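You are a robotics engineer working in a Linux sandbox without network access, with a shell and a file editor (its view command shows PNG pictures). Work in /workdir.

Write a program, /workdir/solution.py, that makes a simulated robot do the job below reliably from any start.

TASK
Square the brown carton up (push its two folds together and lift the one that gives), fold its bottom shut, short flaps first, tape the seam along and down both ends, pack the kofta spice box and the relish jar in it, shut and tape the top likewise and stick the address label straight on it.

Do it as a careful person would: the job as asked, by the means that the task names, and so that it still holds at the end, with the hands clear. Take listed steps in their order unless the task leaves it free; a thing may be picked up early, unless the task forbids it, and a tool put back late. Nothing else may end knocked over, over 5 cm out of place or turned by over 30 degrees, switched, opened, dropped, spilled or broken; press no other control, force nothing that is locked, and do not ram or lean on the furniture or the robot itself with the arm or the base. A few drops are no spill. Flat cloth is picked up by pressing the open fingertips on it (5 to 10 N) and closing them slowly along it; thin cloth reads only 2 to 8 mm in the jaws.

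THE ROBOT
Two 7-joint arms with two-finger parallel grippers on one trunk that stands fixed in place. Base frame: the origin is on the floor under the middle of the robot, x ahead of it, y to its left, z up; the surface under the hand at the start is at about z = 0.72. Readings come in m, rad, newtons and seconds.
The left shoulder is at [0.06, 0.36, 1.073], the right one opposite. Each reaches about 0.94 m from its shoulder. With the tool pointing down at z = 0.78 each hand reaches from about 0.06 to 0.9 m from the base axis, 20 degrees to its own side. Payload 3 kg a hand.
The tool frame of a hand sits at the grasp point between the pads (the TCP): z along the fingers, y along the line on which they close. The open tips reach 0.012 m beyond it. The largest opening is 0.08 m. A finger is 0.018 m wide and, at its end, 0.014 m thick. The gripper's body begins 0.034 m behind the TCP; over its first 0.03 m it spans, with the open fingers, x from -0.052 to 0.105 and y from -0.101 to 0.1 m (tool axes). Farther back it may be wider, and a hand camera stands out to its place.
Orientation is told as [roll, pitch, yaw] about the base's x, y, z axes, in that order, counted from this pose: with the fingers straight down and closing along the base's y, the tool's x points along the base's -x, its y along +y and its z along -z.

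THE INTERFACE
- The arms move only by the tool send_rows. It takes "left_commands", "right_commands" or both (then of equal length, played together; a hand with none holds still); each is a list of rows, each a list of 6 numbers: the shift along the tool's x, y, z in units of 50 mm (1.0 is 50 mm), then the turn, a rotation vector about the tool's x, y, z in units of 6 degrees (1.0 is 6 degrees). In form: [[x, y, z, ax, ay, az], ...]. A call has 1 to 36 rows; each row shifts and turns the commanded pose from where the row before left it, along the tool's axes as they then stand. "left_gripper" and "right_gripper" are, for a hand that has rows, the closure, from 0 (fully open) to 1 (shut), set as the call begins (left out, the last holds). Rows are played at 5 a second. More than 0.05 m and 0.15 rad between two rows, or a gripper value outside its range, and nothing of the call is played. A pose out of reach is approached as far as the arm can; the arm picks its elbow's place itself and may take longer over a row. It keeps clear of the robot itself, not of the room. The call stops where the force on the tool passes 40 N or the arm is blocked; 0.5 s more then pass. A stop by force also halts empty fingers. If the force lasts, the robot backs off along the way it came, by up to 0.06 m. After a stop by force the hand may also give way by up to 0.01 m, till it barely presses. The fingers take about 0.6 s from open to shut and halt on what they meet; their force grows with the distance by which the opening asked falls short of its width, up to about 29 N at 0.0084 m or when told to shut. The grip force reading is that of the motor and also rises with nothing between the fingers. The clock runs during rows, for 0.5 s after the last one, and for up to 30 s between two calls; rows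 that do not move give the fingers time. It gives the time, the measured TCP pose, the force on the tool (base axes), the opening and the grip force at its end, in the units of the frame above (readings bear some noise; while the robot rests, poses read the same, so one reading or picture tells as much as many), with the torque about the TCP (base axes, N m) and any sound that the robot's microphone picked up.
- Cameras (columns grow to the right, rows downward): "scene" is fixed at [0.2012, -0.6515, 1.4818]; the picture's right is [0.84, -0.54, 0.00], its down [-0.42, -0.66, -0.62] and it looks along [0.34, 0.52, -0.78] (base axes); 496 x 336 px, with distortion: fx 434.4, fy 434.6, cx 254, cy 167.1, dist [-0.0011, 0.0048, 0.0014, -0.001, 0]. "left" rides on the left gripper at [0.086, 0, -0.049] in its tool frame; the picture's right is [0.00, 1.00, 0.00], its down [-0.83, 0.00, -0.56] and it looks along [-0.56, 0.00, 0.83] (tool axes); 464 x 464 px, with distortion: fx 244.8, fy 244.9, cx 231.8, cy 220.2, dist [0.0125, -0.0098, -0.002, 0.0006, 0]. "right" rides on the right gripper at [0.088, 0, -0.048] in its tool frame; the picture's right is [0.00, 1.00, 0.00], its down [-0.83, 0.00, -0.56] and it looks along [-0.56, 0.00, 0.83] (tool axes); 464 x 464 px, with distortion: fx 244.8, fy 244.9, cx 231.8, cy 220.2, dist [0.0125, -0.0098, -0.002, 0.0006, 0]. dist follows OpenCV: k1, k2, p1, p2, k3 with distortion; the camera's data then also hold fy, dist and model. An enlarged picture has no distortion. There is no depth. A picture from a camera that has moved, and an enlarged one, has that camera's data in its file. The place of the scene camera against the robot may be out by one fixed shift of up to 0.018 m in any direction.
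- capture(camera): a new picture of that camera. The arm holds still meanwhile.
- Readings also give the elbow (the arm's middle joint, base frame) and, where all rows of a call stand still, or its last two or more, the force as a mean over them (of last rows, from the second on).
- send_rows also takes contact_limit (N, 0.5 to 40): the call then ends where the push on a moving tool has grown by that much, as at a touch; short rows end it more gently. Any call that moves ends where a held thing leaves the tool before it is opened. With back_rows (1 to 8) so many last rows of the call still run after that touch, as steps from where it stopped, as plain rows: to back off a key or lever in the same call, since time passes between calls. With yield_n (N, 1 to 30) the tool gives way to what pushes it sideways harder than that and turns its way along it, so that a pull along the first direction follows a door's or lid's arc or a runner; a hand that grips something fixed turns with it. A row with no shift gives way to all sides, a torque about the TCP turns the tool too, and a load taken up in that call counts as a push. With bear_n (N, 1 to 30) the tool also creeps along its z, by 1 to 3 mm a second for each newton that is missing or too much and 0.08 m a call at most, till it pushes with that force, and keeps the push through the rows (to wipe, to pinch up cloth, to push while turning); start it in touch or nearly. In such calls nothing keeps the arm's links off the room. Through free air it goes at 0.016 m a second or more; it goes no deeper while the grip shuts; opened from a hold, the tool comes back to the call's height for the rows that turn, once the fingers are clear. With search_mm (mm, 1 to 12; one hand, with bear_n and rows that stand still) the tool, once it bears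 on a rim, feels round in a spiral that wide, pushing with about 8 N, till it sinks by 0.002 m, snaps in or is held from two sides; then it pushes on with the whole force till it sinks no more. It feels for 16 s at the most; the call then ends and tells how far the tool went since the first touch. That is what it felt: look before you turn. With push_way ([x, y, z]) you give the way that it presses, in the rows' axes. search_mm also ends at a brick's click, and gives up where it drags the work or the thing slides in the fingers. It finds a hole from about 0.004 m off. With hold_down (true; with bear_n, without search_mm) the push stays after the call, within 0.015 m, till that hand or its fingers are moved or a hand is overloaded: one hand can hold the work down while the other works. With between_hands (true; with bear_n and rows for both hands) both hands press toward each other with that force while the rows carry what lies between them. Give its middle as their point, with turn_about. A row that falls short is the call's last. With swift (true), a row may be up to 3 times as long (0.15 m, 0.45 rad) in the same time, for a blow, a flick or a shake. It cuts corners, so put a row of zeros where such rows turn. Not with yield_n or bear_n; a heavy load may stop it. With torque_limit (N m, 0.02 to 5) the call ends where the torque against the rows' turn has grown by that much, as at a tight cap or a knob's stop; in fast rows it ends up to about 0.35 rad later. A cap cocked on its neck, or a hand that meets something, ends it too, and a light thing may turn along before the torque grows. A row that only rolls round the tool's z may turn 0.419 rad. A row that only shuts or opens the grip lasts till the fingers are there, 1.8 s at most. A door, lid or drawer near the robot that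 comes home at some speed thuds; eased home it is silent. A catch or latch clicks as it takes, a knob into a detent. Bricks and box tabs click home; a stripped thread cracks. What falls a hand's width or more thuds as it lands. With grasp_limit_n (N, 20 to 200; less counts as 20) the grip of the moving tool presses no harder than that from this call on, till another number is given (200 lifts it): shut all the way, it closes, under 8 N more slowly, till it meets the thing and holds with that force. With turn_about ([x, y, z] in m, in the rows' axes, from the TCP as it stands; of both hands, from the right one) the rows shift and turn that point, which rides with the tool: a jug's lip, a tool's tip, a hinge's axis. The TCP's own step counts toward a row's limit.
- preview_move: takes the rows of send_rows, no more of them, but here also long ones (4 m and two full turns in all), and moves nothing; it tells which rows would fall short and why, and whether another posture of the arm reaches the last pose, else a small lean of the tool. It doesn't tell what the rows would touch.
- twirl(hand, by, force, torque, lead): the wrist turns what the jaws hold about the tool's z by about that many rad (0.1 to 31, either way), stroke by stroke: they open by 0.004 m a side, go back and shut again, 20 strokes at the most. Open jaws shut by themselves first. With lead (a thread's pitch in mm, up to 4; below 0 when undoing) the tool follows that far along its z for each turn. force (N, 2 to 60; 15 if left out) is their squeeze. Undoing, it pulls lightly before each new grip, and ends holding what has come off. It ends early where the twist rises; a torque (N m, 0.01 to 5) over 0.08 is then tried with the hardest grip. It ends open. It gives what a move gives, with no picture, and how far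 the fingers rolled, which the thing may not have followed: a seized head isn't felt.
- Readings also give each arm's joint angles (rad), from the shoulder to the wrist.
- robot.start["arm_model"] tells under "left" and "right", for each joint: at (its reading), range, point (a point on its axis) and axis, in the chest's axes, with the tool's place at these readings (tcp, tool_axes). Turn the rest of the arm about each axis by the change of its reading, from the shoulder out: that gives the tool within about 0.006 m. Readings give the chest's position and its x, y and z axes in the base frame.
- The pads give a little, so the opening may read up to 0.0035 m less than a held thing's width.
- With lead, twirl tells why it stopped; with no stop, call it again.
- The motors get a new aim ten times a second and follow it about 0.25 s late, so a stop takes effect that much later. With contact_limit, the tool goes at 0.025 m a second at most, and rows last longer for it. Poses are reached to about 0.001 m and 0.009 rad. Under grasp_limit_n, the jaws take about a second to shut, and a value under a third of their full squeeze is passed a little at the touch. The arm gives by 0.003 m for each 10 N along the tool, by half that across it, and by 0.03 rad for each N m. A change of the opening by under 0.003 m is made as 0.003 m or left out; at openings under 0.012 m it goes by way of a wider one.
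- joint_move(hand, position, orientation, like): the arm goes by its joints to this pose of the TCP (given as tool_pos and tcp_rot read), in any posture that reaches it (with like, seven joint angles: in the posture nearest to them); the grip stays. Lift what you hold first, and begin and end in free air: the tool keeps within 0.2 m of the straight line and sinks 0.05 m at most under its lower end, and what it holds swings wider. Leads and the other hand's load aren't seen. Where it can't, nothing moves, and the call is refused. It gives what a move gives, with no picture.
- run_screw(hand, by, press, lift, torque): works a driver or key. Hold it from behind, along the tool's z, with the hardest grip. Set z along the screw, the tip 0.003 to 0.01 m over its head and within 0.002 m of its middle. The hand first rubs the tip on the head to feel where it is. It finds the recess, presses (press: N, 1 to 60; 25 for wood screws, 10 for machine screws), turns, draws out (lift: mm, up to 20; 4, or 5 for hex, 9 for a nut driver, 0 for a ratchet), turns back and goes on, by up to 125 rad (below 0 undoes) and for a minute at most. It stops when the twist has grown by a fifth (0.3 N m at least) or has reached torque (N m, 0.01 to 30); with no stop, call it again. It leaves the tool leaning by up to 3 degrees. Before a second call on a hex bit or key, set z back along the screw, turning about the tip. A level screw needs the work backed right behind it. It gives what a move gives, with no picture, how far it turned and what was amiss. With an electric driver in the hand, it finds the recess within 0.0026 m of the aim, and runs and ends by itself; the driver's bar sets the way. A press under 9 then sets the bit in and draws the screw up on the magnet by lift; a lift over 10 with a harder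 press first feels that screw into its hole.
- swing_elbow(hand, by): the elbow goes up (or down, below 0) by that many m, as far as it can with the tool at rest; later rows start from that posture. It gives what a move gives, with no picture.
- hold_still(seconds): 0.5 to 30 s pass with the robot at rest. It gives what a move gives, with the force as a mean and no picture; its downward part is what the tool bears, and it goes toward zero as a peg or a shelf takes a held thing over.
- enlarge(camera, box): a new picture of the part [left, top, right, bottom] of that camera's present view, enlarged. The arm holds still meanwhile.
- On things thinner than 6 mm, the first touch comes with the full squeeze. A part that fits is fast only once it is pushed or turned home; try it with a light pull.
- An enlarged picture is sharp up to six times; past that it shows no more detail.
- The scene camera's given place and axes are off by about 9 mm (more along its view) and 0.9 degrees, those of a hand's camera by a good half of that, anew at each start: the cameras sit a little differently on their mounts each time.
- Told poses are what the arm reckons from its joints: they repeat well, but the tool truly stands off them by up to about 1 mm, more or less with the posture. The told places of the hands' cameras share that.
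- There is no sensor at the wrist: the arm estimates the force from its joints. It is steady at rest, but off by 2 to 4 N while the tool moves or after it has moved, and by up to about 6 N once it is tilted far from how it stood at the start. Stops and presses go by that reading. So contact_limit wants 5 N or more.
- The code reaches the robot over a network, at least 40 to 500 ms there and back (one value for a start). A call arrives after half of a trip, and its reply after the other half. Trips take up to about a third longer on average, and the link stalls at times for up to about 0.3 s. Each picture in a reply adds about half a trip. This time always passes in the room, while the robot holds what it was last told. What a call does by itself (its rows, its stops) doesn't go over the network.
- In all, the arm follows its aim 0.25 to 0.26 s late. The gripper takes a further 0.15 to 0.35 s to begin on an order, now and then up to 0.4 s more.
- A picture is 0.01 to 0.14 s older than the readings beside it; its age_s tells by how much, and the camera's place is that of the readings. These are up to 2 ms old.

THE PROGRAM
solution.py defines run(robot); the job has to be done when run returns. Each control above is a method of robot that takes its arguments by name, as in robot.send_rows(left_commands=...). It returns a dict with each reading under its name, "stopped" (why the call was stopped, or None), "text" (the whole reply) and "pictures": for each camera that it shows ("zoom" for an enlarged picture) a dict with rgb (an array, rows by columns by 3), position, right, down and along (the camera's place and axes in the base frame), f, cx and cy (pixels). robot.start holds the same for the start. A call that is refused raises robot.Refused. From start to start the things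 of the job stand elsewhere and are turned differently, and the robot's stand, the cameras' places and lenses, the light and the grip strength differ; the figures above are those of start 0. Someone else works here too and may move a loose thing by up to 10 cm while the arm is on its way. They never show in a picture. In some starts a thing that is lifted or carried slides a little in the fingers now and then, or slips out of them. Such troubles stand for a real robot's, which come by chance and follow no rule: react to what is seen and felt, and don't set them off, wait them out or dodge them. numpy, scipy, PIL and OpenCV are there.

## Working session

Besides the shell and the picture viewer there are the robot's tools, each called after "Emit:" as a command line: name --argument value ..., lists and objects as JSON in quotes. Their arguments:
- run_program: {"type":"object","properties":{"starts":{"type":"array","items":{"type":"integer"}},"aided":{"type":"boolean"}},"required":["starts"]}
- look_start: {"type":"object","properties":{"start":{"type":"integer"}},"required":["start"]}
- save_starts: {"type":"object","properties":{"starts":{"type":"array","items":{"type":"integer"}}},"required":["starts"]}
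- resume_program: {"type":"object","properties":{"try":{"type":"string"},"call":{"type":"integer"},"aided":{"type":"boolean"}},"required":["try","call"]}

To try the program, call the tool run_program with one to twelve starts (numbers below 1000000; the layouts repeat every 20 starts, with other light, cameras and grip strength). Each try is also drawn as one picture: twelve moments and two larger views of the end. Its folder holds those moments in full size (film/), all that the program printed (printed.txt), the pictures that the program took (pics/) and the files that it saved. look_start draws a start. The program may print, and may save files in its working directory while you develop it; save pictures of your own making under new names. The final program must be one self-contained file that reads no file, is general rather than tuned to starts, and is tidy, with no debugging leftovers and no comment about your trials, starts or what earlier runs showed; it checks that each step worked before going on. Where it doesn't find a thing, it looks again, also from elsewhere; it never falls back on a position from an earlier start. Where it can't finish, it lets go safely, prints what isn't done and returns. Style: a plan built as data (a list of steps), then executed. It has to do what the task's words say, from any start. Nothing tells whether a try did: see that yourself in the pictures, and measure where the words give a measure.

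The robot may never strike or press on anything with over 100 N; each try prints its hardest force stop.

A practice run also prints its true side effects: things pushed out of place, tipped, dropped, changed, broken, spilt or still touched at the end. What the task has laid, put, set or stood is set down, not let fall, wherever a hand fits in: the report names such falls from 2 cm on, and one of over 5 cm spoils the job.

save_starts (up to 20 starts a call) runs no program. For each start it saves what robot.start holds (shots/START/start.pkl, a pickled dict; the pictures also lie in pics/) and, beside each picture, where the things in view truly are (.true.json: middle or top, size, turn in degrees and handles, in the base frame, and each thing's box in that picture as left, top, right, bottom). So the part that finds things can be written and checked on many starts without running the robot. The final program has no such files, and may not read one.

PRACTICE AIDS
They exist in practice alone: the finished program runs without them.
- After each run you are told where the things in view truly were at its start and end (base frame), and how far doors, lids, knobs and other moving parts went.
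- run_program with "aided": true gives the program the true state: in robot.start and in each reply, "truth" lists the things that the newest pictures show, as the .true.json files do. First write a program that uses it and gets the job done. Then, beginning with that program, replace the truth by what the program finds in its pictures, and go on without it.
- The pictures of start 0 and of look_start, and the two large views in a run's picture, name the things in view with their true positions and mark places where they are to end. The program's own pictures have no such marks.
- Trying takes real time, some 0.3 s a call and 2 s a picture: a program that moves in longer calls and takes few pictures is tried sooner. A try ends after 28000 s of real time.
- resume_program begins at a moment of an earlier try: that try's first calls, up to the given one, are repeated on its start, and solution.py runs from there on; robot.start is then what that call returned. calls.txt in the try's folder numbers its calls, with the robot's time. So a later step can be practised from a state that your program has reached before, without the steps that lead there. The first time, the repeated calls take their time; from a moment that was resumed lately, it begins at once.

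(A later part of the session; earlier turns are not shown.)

```bash
cd /workdir/dev; cat src/m_close.py src/p_pack.py
```

```text
# ---------------------------------------------------------------- steps: flaps and tape

def fold_by_edge(job, hand, flap):
    """Takes a long flap by its edge and folds it flat; the push is mostly downward, so the carton stays put."""
    arms, start = job.arms, min(flap.angle, 55)

    def on_edge(angle, push=0.0015):
        return flap.on_edge(angle, hand_axes(flap.out, lean=np.interp(angle, (-20, 0, 60), (33, 25, 35))), push)

    arms.fly(hand, on_edge(start, -0.008).raised(0.05), on_edge(start, -0.008), grip=1, step=0.03, rest=1)
    arms.go(hand, on_edge(start), step=0.005, rest=2)
    arms.go(hand, *map(on_edge, np.arange(start + 3, 60, 3)), step=0.005)
    arms.go(hand, *[flap.on_face(angle, radius, hand_axes(flap.out, lean=38))
                    for angle, radius in ((65, 0.062), (75, 0.05), (85, 0.045), (92, 0.042))], step=0.006, rest=2)


def fold_long_flaps(job):
    """The left hand holds the short flaps down while the right folds one long flap; then it folds the other."""
    arms, carton = job.arms, job.carton
    left, right = job.flap(LEFT_SIDE), job.flap(RIGHT_SIDE)
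    holding = tip_at(carton.at(0, 0.03, job.rim - 0.008), hand_axes(carton.across, lean=12))
    arms.fly_both([holding.raised(0.14), Pose(right.hinge + right.out * 0.08 + Z * 0.17, hand_axes(right.out, lean=25))], grips=(0, 1))
    if left.angle < 25:
        arms.go("left", holding.raised(0.06), step=0.03)
        arms.go("left", holding, step=0.006, rest=2)
        fold_by_edge(job, "right", right)
        arms.go("left", holding.raised(0.04), holding.raised(0.13), step=0.02)
        fold_by_edge(job, "left", left)
    else:
        fold_by_edge(job, "left", left)
        fold_by_edge(job, "right", right)
    arms.go_both([arms.aim[hand].moved(Z * 0.09 + flap.out * 0.02) for hand, flap in zip(HANDS, (left, right))], step=0.015)
    job.measure_standing((45, 85, 45, 85))


def hold_seam(job, along):
    """The left fingers, one on each long flap, press them flat."""
    pose = astride_seam(job.carton, job.rim, along)
    job.arms.fly("left", pose.moved(Z * 0.11 + job.carton.across * 0.03), pose.raised(0.055), grip=0)
    job.arms.go("left", pose, step=0.006, rest=1)


def lay_gun_back(job, spare=0.0):
    """Takes the gun off the carton sideways and carries it back, low over the table but for the height to spare."""
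    arms, (_, _, rest) = job.arms, job.held
    start, carton = arms.aim["right"].raised(spare), job.carton
    along, across, _ = (start.p - carton.at()) @ carton.axes
    way_out = max(0, 0.15 + across)
    beside = start.moved(-carton.across * way_out - carton.along * np.clip(along, 0, way_out))
    arms.go("right", start, beside, *[pose.raised(spare) for pose in skimming(beside, rest)], step=0.035, spin=6)
    set_down(job, rest)


def tape_seam(job):
    """Runs the gun up the far end, along the seam and down the near end, cuts the tape and lays the gun back."""
    arms, carton = job.arms, job.carton
    aside = Pose(carton.at(0, 0.26, job.rim + 0.17), hand_axes(carton.across))
    wall, top = END + ROLLER_RADIUS, CARD / 2 + ROLLER_RADIUS

    def roll(*ways, **options):
        arms.go("right", *[gun_on(carton, job.rim, *way) for way in ways], **options)

    arms.fly_both([astride_seam(carton, job.rim, -0.09).moved(Z * 0.17 + carton.across * 0.06), PARK["right"]], grips=(0, None))
    grasp = take(job, "gun", "right", moving_grasps)
    job.gun_home = job.gun_home or job.places["gun"]
    job.held = ("gun", "right", moving_grasps("gun", job.gun_home)[0])
    handle = handle_in(job.look("right"))
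    above = gun_on(carton, job.rim, wall + 0.015, 0.04, 84)
    beside = above.moved(-(carton.across + carton.along) * 0.16)
    arms.go("right", grasp.raised(0.003), *skimming(grasp, beside), step=0.035, spin=6)
    hold_seam(job, -0.09)
    for pose in (beside, above):
        arms.go("right", pose, step=0.035, rest=1)
        require((np.abs(handle_in(job.look("right")) - handle) < (45, 7)).all(), "the gun has slid in the fingers")
    arms.lift_elbow("right", 0.1)

    roll((wall + 0.012, -0.06, 84), step=0.02)
    roll((wall - 0.009, -0.06, 84), (wall - 0.011, -0.04, 78), (wall - 0.013, -0.02, 74), (wall - 0.014, -0.005, 74), step=0.004, rest=1)
    roll((wall + 0.004, 0, 76), (wall, 0.021, 82), (0.102, 0.021, 85), step=0.005)
    roll((0.102, top - 0.002, 85), (0.082, top - 0.003, 85), step=0.003, rest=1)
    arms.go("left", arms.aim["left"].raised(0.08))
    arms.fly("left", aside)
    roll((0.078, top - 0.004, 60), (0.07, top - 0.005, 50), step=0.005, spin=4)
    roll((0, top - 0.005, 50), (-0.085, top - 0.005, 42), step=0.008)
    hold_seam(job, 0.05)
    roll((-0.11, top - 0.004, 40), (-0.124, top - 0.003, 40), (-0.132, 0.003, 40), (-0.132, -0.008, 40), step=0.004)
    roll((0.006 - wall, -0.006, 38), (0.011 - wall, -0.03, 35), (0.016 - wall, -0.058, 33), step=0.005)
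    arms.heard = ""
    roll((0.008 - wall, -0.058, 46), (0.001 - wall, -0.058, 57), spin=3, rest=2)
    roll((-wall - 0.02, -0.058, 50), step=0.015)
    if "snap" not in arms.heard:
        roll((-wall - 0.02, 0.05, 50), step=0.015)
    arms.go("left", arms.aim["left"].raised(0.12), step=0.03)
    lay_gun_back(job)
    job.note("gun", job.gun_home)
    job.gun_home = None
    views = job.watch(carton.at(z=job.rim), (carton.yaw + 28, carton.yaw - 140))
    job.measure_standing(SHUT, views=views)
    require(tape_shows(views, job.carton, job.rim), "the tape doesn't lie as it should")
    job.seen_done.add(job.rim)


def splay_long_flaps(job):
    """Bends the long flaps outward, to make way for the hand that packs."""
    arms = job.arms
    flaps = job.flap(LEFT_SIDE), job.flap(RIGHT_SIDE)

    def inside(angle, gap=0.0):
        return [flap.on_face(angle, 0.062, hand_axes(flap.out, lean=15), -1, gap) for flap in flaps]

    start = max(flap.angle for flap in flaps)
    arms.fly_both([pose.raised(0.06) for pose in inside(start, 0.012)], grips=(1, 1), rest=2)
    arms.go_both(inside(start, 0.012), step=0.03)
    arms.go_both(*map(inside, np.linspace(start, -100, 11)), step=0.008, rest=1)
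    arms.go_both(*map(inside, (-80, -60, -40)), step=0.025)
    job.inside = interior(job.measure_standing((-50, 0, -50, 0)), job.carton)


def fold_short_flap(job, hand, which):
    """One hand folds a short top flap in, past level, so that it springs back no farther than half way."""
    arms, flap = job.arms, job.flap(which)
    camera_way, start = job.carton.across * (1 if hand == "left" else -1), flap.angle

    def folding(angle, push=0.0015):
        R = turn(np.cross(Z, camera_way), -8) @ hand_axes(camera_way, flap.out, np.clip(90 - angle, 0, 25))
        return flap.on_edge(angle, R, push) if angle < 66 else flap.on_face(angle, np.interp(angle, (105, 120), (0.062, 0.052)), R)

    arms.fly_both([folding(start, -0.008).raised(0.07) if each == hand else PARK[each] for each in HANDS], grips=(1, 1))
    arms.go(hand, folding(start, -0.008), step=0.03, rest=1)
    arms.go(hand, folding(start), step=0.005, rest=2)
    arms.go(hand, *map(folding, np.linspace(start, 120, 40)), step=0.006, rest=2)
    arms.go(hand, *map(folding, (100, 80)), folding(50, -0.01), folding(50, -0.01).raised(0.08), step=0.02)
    job.measure_standing(np.where(np.arange(4) == which, 62, job.flaps))


def raise_long_flaps(job):
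    """Both hands stand the splayed long flaps up again."""
    arms = job.arms
    flaps = job.flap(LEFT_SIDE), job.flap(RIGHT_SIDE)

    def outside(angle, gap=0.0):
        return [flap.beside_edge(angle, gap) for flap in flaps]

    start = min(flap.angle for flap in flaps)
    arms.fly_both([pose.raised(0.1) for pose in outside(start, 0.016)], outside(start, 0.016), grips=(1, 1))
    arms.go_both(*map(outside, np.linspace(start, 5, 12)), step=0.007, rest=2)
    arms.go_both(outside(-20), outside(-40), step=0.02)
    job.measure_standing((-16, 62, -16, 62))

# ---------------------------------------------------------------- steps: packing and labelling

def now_inside(job, name):
    """Whether something new shows in the carton; it then counts as packed."""
    inside = interior(job.measure_standing(), job.carton)
    if changed_area(job.inside, inside) > 0.0005:
        job.inside = inside
        job.seen_done.add(name)
    return name in job.seen_done


def pack(job, name, side):
    """The right hand stands the thing on the carton's floor, against the long wall on that side."""
    arms = job.arms
    arrange(job, name)
    arms.fly("left", ASIDE["left"])
    grasp = take(job, name, "right", packing_grasps)
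    out = job.carton.across * side
    half = JAR_RADIUS if name == "jar" else BOX_SIZE[0] / 2
    pose = packing_grasp(name, job.carton.shifted(0, side * (WIDTH / 2 - half - 0.002)), out, FLOOR)
    inward = pose.moved(-out * 0.009)
    arms.go("right", grasp.raised(0.008), grasp.raised(0.024), grasp.raised(0.2), step=0.035)
    arms.fly("right", inward.raised(0.195), step=0.035, rest=1)
    arms.go("right", inward.raised(0.075), pose.raised(0.05), step=0.02)
    set_down(job, pose)
    arms.go("right", pose.raised(0.05), inward.raised(0.1), step=0.02)
    require(now_inside(job, name), f"the {name} is not in the carton")


def elbow_room(carton):
    """How far the left wrist stays from the right shoulder while it holds the label over the carton."""
    return np.linalg.norm(label_held(carton, -0.085, 0.034, 39).wrist - SHOULDER["right"])


def push_ahead(job):
    """The open left fingers push the shut carton away from the robot, into the room that the gun needed."""
    arms, carton = job.arms, job.carton
    way = next((way for way in np.arange(0.02, 0.08, 0.01) if elbow_room(carton.shifted(way)) > 0.245), 0.08)

    def behind(along):
        return Pose(carton.at(along - END - 0.011, 0, job.rim - 0.018), hand_axes(-carton.along, lean=8))

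    arms.fly_both([behind(-0.015).raised(0.12), PARK["right"]], (behind(-0.015), None), grips=(0, None))
    arms.go("left", behind(way), step=0.005, rest=1)
    arms.go("left", behind(way - 0.015))
    job.measure_standing(SHUT, carton.shifted(way))


def peel_label(job):
    """The left fingers take the label by its overhanging end and peel it off the feeder."""
    arms, label = job.arms, job.places["label"]
    arms.fly_both([tip_at(label.at(-0.1, 0, 0.98), pitched(label.along, 55)), PARK["right"]], grips=(0.55, 1), rest=1)
    label = job.seek("label", [job.look("left")], near=label)
    pinch = tip_at(label.at(0.017 - LABEL_LENGTH / 2, 0, LABEL_Z), pitched(label.along, 40))
    arms.fly("left", pinch.moved(Z * 0.1 - label.along * 0.04), pinch.moved(-label.along * 0.04), rest=1)
    job.confirm("label", "left")
    arms.go("left", pinch, step=0.015, rest=1)
    arms.go("left", grip=1, rest=4)
    job.label_in_hand = True
    arms.go("left", *[pinch.moved(Z * up - label.along * back) for back, up in ((0.005, 0.01), (0.015, 0.03), (0.03, 0.06), (0.05, 0.12))],
            step=0.008, rest=1)
    view = job.look("left")
    job.label_in_hand = not view.share(view.white, label_faces(label)) > 0.5
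    require(job.label_in_hand, "the label is still on the feeder")


def lay_label(job):
    """The left hand lays the label's free end on the lid, and lets go once the right pins it down."""
    arms, carton = job.arms, job.carton
    holding = partial(label_held, carton)

    def pinning(up):
        return touching(carton.at(0.022, LABEL_ACROSS - 0.004, LID + up), Z, hand_axes(heading(carton.yaw + 112), lean=-38))

    arms.rise("left", height=1.0)
    arms.fly("left", holding(-0.035, 0.17, 30), holding(-0.035, 0.1, 30), step=0.03, rest=2)
    arms.go("left", *[holding(*way) for way in ((-0.035, 0.06, 30), (-0.045, 0.045, 33), (-0.051, 0.03, 36), (-0.054, 0.018, 39))],
            step=0.006, spin=3, rest=1)
    with suppress(Trouble):
        beside = pinning(0.014).moved(-carton.across * 0.12)
        arms.fly("right", beside.raised(0.12), beside, pinning(0.014))
        arms.go("right", pinning(-0.002), step=0.0015, contact_limit=8)
    arms.go("left", grip=0.9, rest=3)
    job.label_in_hand = False
    arms.go("left", holding(-0.07, 0.026, 39), holding(-0.085, 0.034, 39), step=0.006)
    arms.go("left", holding(-0.085, 0.1, 45).moved(carton.across * 0.1))
    arms.fly("left", PARK["left"])
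    arms.go("right", arms.aim["right"].raised(0.06))


def press_label(job):
    """The right fingertips dab the label on: shut along its middle, then open along its sides."""
    arms, carton = job.arms, job.carton

    def dabbing(along, up):
        return tip_at(carton.at(along, LABEL_ACROSS, LID + up), hand_axes(-carton.along))

    for grip in (1, 0.52):
        arms.fly("right", dabbing(0.037, 0.06), dabbing(0.037, 0.015), grip=grip, rest=2)
        for along in np.arange(0.037, -0.06, -0.016):
            arms.go("right", dabbing(along, 0.008))
            with suppress(Trouble):
                arms.go("right", dabbing(along, -0.002), step=0.0013, rest=1, contact_limit=8)
            arms.go("right", dabbing(along, 0.008))
        arms.go("right", dabbing(-0.059, 0.06))
    views = job.measure_standing(SHUT)
    on_lid = LABEL._replace(faces=partial(label_faces, z=LID))
    values, found = fit_outline(views, on_lid, job.carton.shifted(-0.014, LABEL_ACROSS), (0.02, 0.02, 10))
    require(found > 0.4 and abs(values[2] - job.carton.yaw) < 6, "the label doesn't lie straight on the lid")
    job.seen_done.add("label")
```

```bash
cd /workdir/dev; cat src/c_view.py src/d_things.py
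```

```text
# ---------------------------------------------------------------- pictures

class View:
    """An undistorted hand-camera picture, with colours relative to the table's grey."""

    def __init__(self, picture, mount, grey=None):
        self.focal = vec(picture["f"], picture.get("fy", picture["f"]))
        self.middle = vec(picture["cx"], picture["cy"])
        lens = np.array([[self.focal[0], 0, self.middle[0]], [0, self.focal[1], self.middle[1]], [0, 0, 1]])
        rgb = cv2.undistort(np.ascontiguousarray(picture["rgb"]), lens, np.asarray(picture.get("dist", np.zeros(5))))
        self.size = vec(*rgb.shape[1::-1])
        self.told_place = np.asarray(picture["position"], float)
        self.told_axes = np.column_stack([picture["right"], picture["down"], picture["along"]])
        self.mount = mount
        self.grey = self.commonest_grey(rgb) if grey is None else grey
        self.rgb = rgb.astype(np.float32) / self.grey.astype(np.float32)
        r, g, b = np.moveaxis(cv2.GaussianBlur(self.rgb, (0, 0), 0.9) + 0.02, -1, 0)
        self.redness, self.yellowness, self.light = np.log(r / g), np.log(g / b), (r + g + b) / 3
        self.free = np.ones(r.shape, bool)          # not hidden by the hand or anything in it

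    @staticmethod
    def commonest_grey(rgb):
        pixels = cv2.blur(rgb, (5, 5))[:290:3, ::3].reshape(-1, 3).astype(float) + 1
        pixels = pixels[(np.ptp(pixels, axis=1) < 0.26 * pixels.max(1)) & (pixels[:, 0] < 1.1 * pixels[:, 2])]
        grey = np.median(pixels, axis=0)
        return np.median(pixels[np.abs(pixels / grey - 1).max(1) < 0.25], axis=0)

    def camera(self, mount=None):
        mount = self.mount if mount is None else mount
        return self.told_place + self.told_axes @ mount[:3], self.told_axes @ Rotation.from_rotvec(mount[3:]).as_matrix()

    def project(self, points, mount=None):
        place, axes = self.camera(mount)
        local = (points - place) @ axes
        return self.middle + self.focal * local[..., :2] / np.maximum(local[..., 2:], 0.01)

    def silhouette(self, faces, grow=0):
        mask = np.zeros(self.light.shape, np.uint8)
        for face in faces:
            if ((face - self.told_place) @ self.told_axes[:, 2]).min() > 0.015:
                cv2.fillConvexPoly(mask, np.rint(self.project(face) * 16).astype(np.int32), 1, shift=4)
        if grow:
            mask = (cv2.dilate if grow > 0 else cv2.erode)(mask, np.ones((2 * abs(grow) + 1,) * 2, np.uint8))
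        return mask > 0

    def hide(self, blocks):
        self.free &= ~self.silhouette([face for block in blocks for face in block.faces()], 3)

    def sample(self, image, points):
        """The image's values at points in space; NaN where the view doesn't show them."""
        pixels = np.clip(self.project(points), -9, 9999).astype(np.float32)
        shown = np.where(self.free, image, np.nan).astype(np.float32)
        return cv2.remap(shown, pixels[..., 0], pixels[..., 1], cv2.INTER_LINEAR, borderValue=np.nan)

    def share(self, mask, faces):
        """The part of the faces' picture that the mask covers."""
        region = self.silhouette(faces) & self.free
        return mask[region].mean() if region.sum() > 12 else np.nan

    @property
    def neutral(self):
        return (np.abs(self.redness) < 0.08) & (np.abs(self.yellowness) < 0.11)

    @property
    def table(self):
        return self.neutral & (self.light > 0.6) & (self.light < 1.3)

    @property
    def card(self):
        return (self.redness > 0.11) & (self.redness < 0.31) & (self.yellowness > 0.14) & (self.yellowness < 0.46)

    @property
    def brown(self):
        return (self.redness > 0.1) & (self.redness < 0.65) & (self.yellowness > 0.12)

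    @property
    def yellow(self):
        glare = (self.light > 1.4) & (self.yellowness > 0.33)
        return (self.redness > -0.05) & (self.redness < 0.55) & ((self.yellowness > 0.56) & (self.light > 0.75) | glare)

    @property
    def red(self):
        return (self.redness > 0.42) & (self.yellowness < 0.45 * self.redness)

    @property
    def white(self):
        return (self.light > 1.5) & (np.abs(self.redness) < 0.15) & (np.abs(self.yellowness) < 0.2)

    @property
    def pale(self):
        return (self.light > 1.22) & (np.abs(self.redness) < 0.13) & (np.abs(self.yellowness) < 0.22)

    @property
    def warm(self):
        return (self.redness > 0.09) & (self.redness + self.yellowness > 0.18)

    @property
    def level(self):
        return np.log(self.rgb[..., 0] + 0.05)

    @property
    def ribbed(self):
        """How much the picture looks like the cut edge of corrugated card."""
        detail = np.abs(cv2.GaussianBlur(self.level, (0, 0), 0.7) - cv2.GaussianBlur(self.level, (0, 0), 2.5))
        return np.clip(cv2.GaussianBlur(detail * self.brown, (0, 0), 1.5) / 0.12, 0, 1)

    @property
    def warmth(self):
        return self.rgb[..., 0] - self.rgb[..., 2]


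class Outline(NamedTuple):
    """How a thing stands out: its faces from its parameters, and (signal, inside, outside) from a view."""
    faces: Callable
    contrast: Callable


class EdgeMatch:
    """Points on an outline's silhouette, each paired with the nearest fitting edge in one view."""

    def __init__(self, view, outline, values, reach):
        self.view, self.outline = view, outline
        faces = outline.faces(values)
        covered = view.silhouette(faces)
        ends, parts, normals, first = [], [], [], 0
        for face in faces:
            corners = view.project(face)
            for k, corner in enumerate(corners):
                step = corners[(k + 1) % len(face)] - corner
                length = np.linalg.norm(step)
                if 1.5 < length < 1500:
                    normal = vec(step[1], -step[0]) / length
                    normal *= np.sign(normal @ (corner - corners.mean(0)))
                    count = max(1, int(length / 5))
                    parts += list((np.arange(count) + 0.5) / count)
                    ends += [(first + k, first + (k + 1) % len(face))] * count
                    normals += [normal] * count
            first += len(face)
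        self.ends, self.parts = np.array(ends, int).reshape(-1, 2), np.array(parts)[:, None]
        self.normals = np.array(normals).reshape(-1, 2)
        self.targets = view.project(self.points(faces))
        self.keep((self.targets > 4).all(1) & (self.targets < view.size - 5).all(1))
        self.keep(~self.look(covered, vec(1.8))[:, 0] & ~self.look(covered, vec(4))[:, 0]
                  & self.look(view.free, vec(-3, 3)).all(1))
        self.expected = len(self.parts)

        signal, inside, outside = outline.contrast(view)
        steps = np.arange(-reach - 1, reach + 1.1, 0.5)
        fall = -gaussian_filter1d(self.look(signal, steps), 1.6, axis=1, order=1, mode="nearest")
        fits = self.look(inside & view.free, steps - 2.5) & self.look(outside & view.free, steps + 2.5)
        fits &= (fall > np.roll(fall, 1, 1)) & (fall >= np.roll(fall, -1, 1)) & (np.abs(steps) <= reach) & (fall > 0.008)
        best = np.clip(np.argmax(fits * fall / (1 + np.abs(steps) / reach), axis=1), 1, len(steps) - 2)
        before, peak, after = (fall[np.arange(len(best)), best + k] for k in (-1, 0, 1))
        offsets = steps[best] + 0.25 * (after - before) / np.maximum(2 * peak - before - after, 1e-9)
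        self.targets = self.targets + self.normals * offsets[:, None]
        self.keep(fits.any(1))

    def keep(self, chosen):
        self.ends, self.parts, self.normals, self.targets = (
            a[chosen] for a in (self.ends, self.parts, self.normals, self.targets))

    def look(self, image, steps):
        pixels = self.targets[:, None] + self.normals[:, None] * steps[None, :, None]
        return map_coordinates(image, [pixels[..., 1], pixels[..., 0]], order=int(image.dtype != bool), mode="nearest")

    def points(self, faces):
        corners = np.concatenate(faces)
        return corners[self.ends[:, 0]] * (1 - self.parts) + corners[self.ends[:, 1]] * self.parts

    def misses(self, faces, mount=None):
        return ((self.view.project(self.points(faces), mount) - self.targets) * self.normals).sum(1)


def fit_outline(views, outline, guess, spread, reaches=(12, 7, 4, 2.5, 2.5)):
    """Parameters that lay the outline on the views' edges, and the part of it that found its edge."""
    guess, spread = np.asarray(guess, float), np.asarray(spread, float)
    steps = np.zeros(len(guess))
    for reach in reaches:
        matches = [EdgeMatch(view, outline, guess + steps * spread, reach) for view in views]

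        def misses(s):
            faces = outline.faces(guess + s * spread)
            return np.concatenate([match.misses(faces) for match in matches] + [s])
        result = least_squares(misses, steps, loss="cauchy", f_scale=reach / 4, max_nfev=8)
        steps = result.x
    found = (np.abs(result.fun[:-len(steps)]) < 1.2).sum()
    return guess + steps * spread, found / max(20, sum(match.expected for match in matches))


def fit_mount(views, things):
    """The camera's offset on its mount (shift, turn) that makes its views of the things agree."""
    spread = np.concatenate([vec(0.005, 0.005, 0.005, 0.008, 0.008, 0.008)] + [vec(0.05, 0.05, 20)] * len(things))
    guess = np.concatenate([views[0].mount] + [place for _, place in things])
    steps = np.zeros(len(guess))
    for reach in (12, 8, 5, 3, 2.5):
        values = guess + steps * spread
        for view in views:
            view.mount = values[:6]
        matches = [[EdgeMatch(view, outline, place, reach) for view in views]
                   for (outline, _), place in zip(things, values[6:].reshape(-1, 3))]

        def misses(s):
            trial = guess + s * spread
            shapes = [outline.faces(place) for (outline, _), place in zip(things, trial[6:].reshape(-1, 3))]
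            return np.concatenate([m.misses(faces, trial[:6]) for row, faces in zip(matches, shapes) for m in row] + [s])
        steps = least_squares(misses, steps, loss="cauchy", f_scale=reach / 4, max_nfev=8).x
    for view in views:
        view.mount = (guess + steps * spread)[:6]
    return views[0].mount


class Chart:
    """A grid over a level area, to lay views on."""

    def __init__(self, xs, ys, cell):
        self.cell = cell
        self.grid = np.stack(np.meshgrid(np.arange(*xs, cell), np.arange(*ys, cell), [0.0], indexing="ij"), -1)[:, :, 0]

    def mean(self, views, colour, z):
        """How much of the colour the views show on the level z; NaN where none shows it."""
        layers = np.array([view.sample(colour(view), self.grid + Z * z) for view in views])
        count = np.isfinite(layers).sum(0)
        return np.where(count > 0, np.nansum(layers, 0) / np.maximum(count, 1), np.nan)

    def best_place(self, chart, faces, yaws, rim=0.008):
        """The place where the flat shape is best filled and least surrounded by the charted colour."""
        half = int((max(np.abs(face[:, :2]).max() for face in faces(Place(0, 0))) * 1.5 + rim) / self.cell)
        chart = np.nan_to_num(chart.astype(np.float32), nan=0.25)
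        best = (-np.inf, None)
        for yaw in yaws:
            shape = np.zeros((2 * half + 1,) * 2, np.uint8)
            for face in faces(Place(0, 0, yaw)):
                cv2.fillConvexPoly(shape, np.rint((face[:, 1::-1] / self.cell + half) * 16).astype(np.int32), 1, shift=4)
            ring = cv2.dilate(shape, np.ones((3, 3), np.uint8), iterations=int(np.ceil(rim / self.cell))) - shape
            score = cv2.filter2D(chart, -1, (shape / shape.sum() - 0.7 * ring / ring.sum()).astype(np.float32),
                                 borderType=cv2.BORDER_REPLICATE)
            top = np.unravel_index(score.argmax(), score.shape)
            if score[top] > best[0]:
                best = (score[top], Place(*self.grid[top][:2], yaw))
        return best[1], best[0]


# ---------------------------------------------------------------- shapes of the things

RIGHT_SIDE, FAR_END, LEFT_SIDE, NEAR_END = range(4)
LONG, SHORT = (RIGHT_SIDE, LEFT_SIDE), (FAR_END, NEAR_END)
OPEN, SHUT = (0, 0, 0, 0), (90, 90, 90, 90)      # flap angles, in that order
GUN_ROLLER = vec(0.1412, -0.0502, 0)             # gun axes: handle to nose, towards the blade, up when it lies
GUN_ROLL = vec(0.036, 0.009, 0)
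GUN_HANDLE = ((-0.153, -0.019), (-0.0282, -0.0062), (-0.015, 0.015))
GUN_Z, ROLLER_RADIUS, ROLL_RADIUS, HUB_RADIUS, ROLL_HALF = TABLE + 0.029, 0.0123, 0.0535, 0.037, 0.025
LEAFLET_WIDTH, LEAFLET_HEIGHT, LEAFLET_LEAN = 0.42, 0.32, 35


def hand_blocks(pose, opening=0.0, whole=True):
    """The gripper, and with `whole` its camera and wrist too, as boxes."""
    gap = opening / 2
    spans = [((-0.02, 0.02), (-0.102, 0.102), (-0.105 if whole else -0.06, -0.034))]
    for s in (-1, 1):
        spans += [((-0.01, 0.01), sorted((s * gap, s * (gap + 0.015))), (-0.008, TIP)),
                  ((-0.011, 0.011), sorted((s * (gap + 0.002), s * (gap + 0.027))), (-0.036, -0.008))]
    if whole:
        spans += [((-0.052, -0.02), (-0.017, 0.017), (-0.08, -0.045)), ((0.078, 0.115), (-0.016, 0.016), (-0.083, -0.05)),
                  ((0.02, 0.09), (-0.01, 0.01), (-0.13, -0.083)), ((-0.046, 0.046), (-0.046, 0.046), (-0.27, -0.105))]
    return [Block.spanning(pose.p, pose.R, *span) for span in spans]


def tube_faces(origin, along, across, tube, shear, lower, upper):
    """Both faces of the four walls and eight flaps; the origin is the middle of the first wall's inner face."""
    slant = WIDTH * (along * cos(shear) + across * sin(shear))
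    start = origin - along * LENGTH / 2
    ring = [start, start + along * LENGTH, start + along * LENGTH + slant, start + slant, start]
    sense = np.cross(along, across)
    faces = []
    for k in range(4):
        span = ring[k + 1] - ring[k]
        way = unit(span)
        out = np.cross(way, sense)
        half = HEIGHT / 2 - SHORT_DROP * (k % 2)
        gap = way * (0.003 if k % 2 else 0.001)
        middle = ring[k] + out * CARD / 2
        for side in (-CARD / 2, CARD / 2):
            faces.append(quad(middle + out * side - tube * half, span, tube * 2 * half))
            for end, angle in ((-tube, lower[k]), (tube, upper[k])):
                normal = out * cos(angle) + end * sin(angle)
                faces.append(quad(middle + end * half + gap + normal * side, span - 2 * gap,
                                  FLAP * (end * cos(angle) - out * sin(angle))))
    return faces


def lying_faces(values):
    """The carton on a long wall: that wall's place, then how far it is opened."""
    place = Place(*values[:3])
    shear = values[3] if len(values) > 3 else 2.0
    return tube_faces(place.at(z=TABLE + CARD), place.along, Z, place.across, shear, OPEN, OPEN)


def standing_faces(values, rim):
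    """The carton with its upper hinges at `rim`: place, angle between the walls, the four upper flaps."""
    place, shear = Place(*values[:3]), values[3]
    origin = place.at(-WIDTH / 2 * cos(shear), -WIDTH / 2 * sin(shear), rim - HEIGHT / 2)
    return tube_faces(origin, place.along, place.across, Z, shear, OPEN if rim == RIM_INVERTED else SHUT, values[4:8])


def label_faces(values, z=LABEL_Z):
    place = Place(*values[:3])
    return [quad(place.at(-LABEL_LENGTH / 2, -LABEL_WIDTH / 2, z), place.along * LABEL_LENGTH, place.across * LABEL_WIDTH)]


def leaflet_faces(place):
    """The leaflet's foot, as it shows on a chart of the table."""
    return [quad(place.at(0, -LEAFLET_WIDTH / 2), place.across * LEAFLET_WIDTH, place.along * 0.04)]


def lid_faces(values):
    return [disc(vec(values[0], values[1], TABLE + JAR_HEIGHT), JAR_RADIUS - 0.001)]


def gun_faces(values):
    """The gun's red parts: handle and hub."""
    place = Place(*values)
    hub = disc(place.at(*GUN_ROLL[:2], GUN_Z + ROLL_HALF), HUB_RADIUS, 28)
    return Block.spanning(place.at(z=GUN_Z), place.axes, *GUN_HANDLE).faces() + [hub]


def blocks_of(name, place):
    """A thing on the table (of the carton, its flat state) as boxes to keep clear of."""
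    if name == "carton":
        return [Block.standing(place, (-0.112, 0.262), (-0.127, 0.127), (0, 0.013))]
    if name == "jar":
        return [Block.standing(place.shifted(0, 0, yaw), (-0.026, 0.026), (-0.014, 0.014), (0, JAR_HEIGHT))
                for yaw in (0, 60, 120)]
    if name == "box":
        return [Block(place.at(z=TABLE + BOX_SIZE[2] / 2), place.axes, BOX_SIZE / 2)]
    if name == "gun":
        roll = place.shifted(*GUN_ROLL[:2])
        return ([Block.standing(roll.shifted(0, 0, yaw), (-0.054, 0.054), (-0.023, 0.023), (0, 0.058)) for yaw in (0, 45, 90, 135)]
                + [Block.standing(place, *GUN_HANDLE[:2], (0, 0.045)), Block.standing(place, (0.08, 0.155), (-0.063, -0.015), (0, 0.056))])
    if name == "label":
        return [Block.standing(place, (-0.033, 0.086), (-0.06, 0.06), (0, 0.075)),
                Block.standing(place, (-0.057, -0.033), (-0.038, 0.038), (0.06, 0.076))]
    axes = turn(place.across, LEAFLET_LEAN) @ place.axes
    return [Block.spanning(place.at(), axes, (0, 0.05), (-LEAFLET_WIDTH / 2, LEAFLET_WIDTH / 2), (0, LEAFLET_HEIGHT))]


def standing_block(place, rim, splay):
    half = SIDE + FLAP * sin(max(0, splay))
    return Block.standing(place, (-END, END), (-half, half), (0, rim + FLAP - TABLE))


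def block_faces(name, place):
    return [face for block in blocks_of(name, place) for face in block.faces()]


def card_contrast(view):
    return view.warmth, view.brown, view.neutral


def filled(mask, size):
    return cv2.morphologyEx(mask.astype(np.uint8), cv2.MORPH_CLOSE, np.ones((size, size), np.uint8)) > 0


LYING = Outline(lying_faces, card_contrast)
LABEL = Outline(label_faces, lambda v: (v.rgb.min(2), v.white, ~v.white))
JAR = Outline(lid_faces, lambda v: (v.rgb[..., 1] - v.rgb[..., 2], v.yellow, v.free))
BOX = Outline(lambda values: block_faces("box", Place(*values)), lambda v: (v.warmth, v.warm, v.neutral))
GUN = Outline(gun_faces, lambda v: (v.rgb[..., 0] - 2 * v.rgb[..., 1] + 0.8 * v.rgb[..., 2], v.red, ~v.red))


class Looks(NamedTuple):
    """How to search for a thing: its shape and colour, the level that shows it, the yaws it may have."""
    faces: Callable
    colour: Callable
    z: float
    yaws: range
    least_score: float
    outline: Outline = None


LOOKS = {
    "carton": Looks(lying_faces, lambda v: v.card, TABLE + 0.008, range(-140, -39, 4), 0.5, LYING),
    "label": Looks(label_faces, lambda v: filled(v.white, 7), LABEL_Z, range(-60, 61, 6), 0.45, LABEL),
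    "leaflet": Looks(leaflet_faces, lambda v: filled(v.pale & v.free, 25), TABLE + 0.01, range(-24, 25, 2), 0.3),
    "jar": Looks(lid_faces, lambda v: v.yellow, TABLE + JAR_HEIGHT - 0.003, range(1), 0.45, JAR),
    "box": Looks(BOX.faces, lambda v: filled(v.warm, 7), TABLE + 0.03, range(0, 180, 10), 0.45, BOX),
    "gun": Looks(GUN.faces, lambda v: v.red, TABLE + 0.05, range(-180, 180, 5), 0.45, GUN),
}


def find(name, views, near=None, others=(), roughly=False):
    """The thing's place in the views, leaving the faces of other things aside; None if it isn't there."""
    looks = LOOKS[name]
    large = name in ("carton", "leaflet")
    span = 0.42 if large or name == "gun" else 0.2
    xs, ys = ((0.15, 1.05), (-0.95, 0.65)) if near is None else np.add.outer(near[:2], (-span, span))
    chart = Chart(xs, ys, 0.006 if large else 0.003)
    colour = chart.mean(views, lambda v: looks.colour(v) & ~v.silhouette(others, 1), looks.z)
    for _ in range(4):
        place, score = chart.best_place(colour, looks.faces, looks.yaws)
        if score < looks.least_score:
            break
        if roughly or looks.outline is None:
            return place
        values, found = fit_outline(views, looks.outline, place, (0.02, 0.02, 10), (7, 4, 2.5, 2.5))
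        if found > 0.4:
            return Place(*values)
        colour[np.hypot(chart.grid[..., 0] - place.x, chart.grid[..., 1] - place.y) < 0.035] = 0
    return None


def fit_standing(views, rim, guess, shear, flaps):
    """Place, wall angle and upper flap angles of the standing carton, and how well they fit the views."""
    outline = Outline(lambda values: standing_faces(values, rim), card_contrast)
    gains = [view.free * (2.0 * view.brown - 1) for view in views]
    ribs, levels = [view.ribbed for view in views], [view.level for view in views]

    def refined(values, *reaches):
        return fit_outline(views, outline, values, (0.02, 0.02, 8, 8 if shear < 85 else 1.5, 3, 3, 3, 3), reaches)

    def evidence(values, k):
        """How well the carton fills the brown in the views, and how much flap k's edge looks like a cut through the flutes."""
        faces = outline.faces(values)
        inner, outer = faces[6 * k + 2], faces[6 * k + 5]
        along = np.arange(0, np.linalg.norm(inner[3] - inner[2]), 0.0025)
        edge = ((inner[2] + outer[2]) / 2 + unit(inner[3] - inner[2]) * along[:, None])[None]
        total = 0.0
        for view, gain, rib, level in zip(views, gains, ribs, levels):
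            slopes = np.nan_to_num(np.clip(np.gradient(view.sample(level, edge)[0]), -0.15, 0.15))
            flutes = abs((slopes * np.exp(2j * np.pi * along / FLUTE_PITCH)).mean())
            total += gain[view.silhouette(faces)].sum() / 4000 + np.nan_to_num(view.sample(rib, edge)).mean() + 10 * flutes
        return total

    values = vec(*guess, shear, *flaps)
    for reaches in ((20, 12, 7, 4), (7, 4)):
        values, _ = refined(values, *reaches)
        for k in range(0 if flaps is SHUT else 4):
            values = max((np.where(np.arange(8) == 4 + k, angle, values) for angle in range(-70, 93, 2)),
                         key=lambda trial: evidence(trial, k))
    return refined(values, 5, 3, 2.5)


def tape_shows(views, carton, rim):
    """Whether tape, which is redder than the card, lies all along the seam and down both ends."""
    def excess(view, line):
        tape, card = (np.nanmean(view.sample(view.redness, np.array([line + carton.across * a for a in offsets])), 0)
                      for offsets in ((-0.01, 0.01), (-0.05, 0.05)))
        return np.nan_to_num(tape - card)

    seam = np.linspace(carton.at(-0.1, 0, rim), carton.at(0.1, 0, rim), 40)
    ends = [np.linspace(carton.at(end * END, 0, rim - 0.008), carton.at(end * END, 0, rim - 0.035), 10) for end in (1, -1)]
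    stretches = [np.max([excess(view, seam) for view in views], 0), *map(excess, views, ends)]
    return all((stretch > 0.035).mean() > 0.85 for stretch in stretches)


def handle_in(view):
    """The width of the gun's handle and the row where it ends, in a picture from the hand that holds it."""
    red = (view.redness > 0.22) & (view.yellowness < 0.45 * view.redness)
    _, parts = cv2.connectedComponents(cv2.morphologyEx(red.astype(np.uint8), cv2.MORPH_OPEN, np.ones((5, 5), np.uint8)))
    column = int(view.middle[0])
    level = view.level[340:-4, column - 12:column + 12].mean(1)
    return vec(((parts == parts[100, column]) & red)[20:60].sum(1).mean(),
               340 + np.argmin(gaussian_filter1d(level, 1.2, order=1, mode="nearest")))


def interior(views, carton):
    """The inside of the upright carton, as each view shows it."""
    points = placed(Chart((-0.1, 0.1), (-0.07, 0.07), 0.002).grid, carton) + Z * (TABLE + 0.045)
    return np.log(np.array([[view.sample(channel, points) for channel in np.moveaxis(view.rgb, -1, 0)] for view in views]) + 0.05)


def changed_area(before, after):
    change = np.abs(np.nan_to_num(after - before)).max(1) > 0.33
    return max(cv2.erode(part.astype(np.uint8), np.ones((4, 4), np.uint8)).sum() for part in change) * 0.002 ** 2


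def find_table(views):
    """The table's front left corner, with `along` pointing away from the front edge."""
    chart = Chart((0.2, 0.8), (-0.7, 0.75), 0.004)
    grey = chart.mean(views, lambda v: v.table, TABLE)
    points, grey = chart.grid[np.isfinite(grey)], grey[np.isfinite(grey)]

    def sharpest_rise(positions, values):
        bins = ((positions - positions.min()) / chart.cell).astype(int)
        profile = np.bincount(bins, values) / np.maximum(np.bincount(bins), 20)
        rise = gaussian_filter1d(profile, 2, order=1, mode="nearest") * (np.cumsum(profile) < 8)
        return rise.max(), positions.min() + chart.cell * (rise.argmax() + 0.5)

    (_, front), yaw = max((sharpest_rise(points @ heading(yaw), grey), yaw) for yaw in np.arange(-12, 12.1, 0.5))
    strip = np.abs(points @ heading(yaw) - front - 0.16) < 0.14
    _, left = sharpest_rise(points[strip] @ heading(yaw - 90), grey[strip])
    return Place(*(heading(yaw) * front + heading(yaw - 90) * left)[:2], yaw)
```

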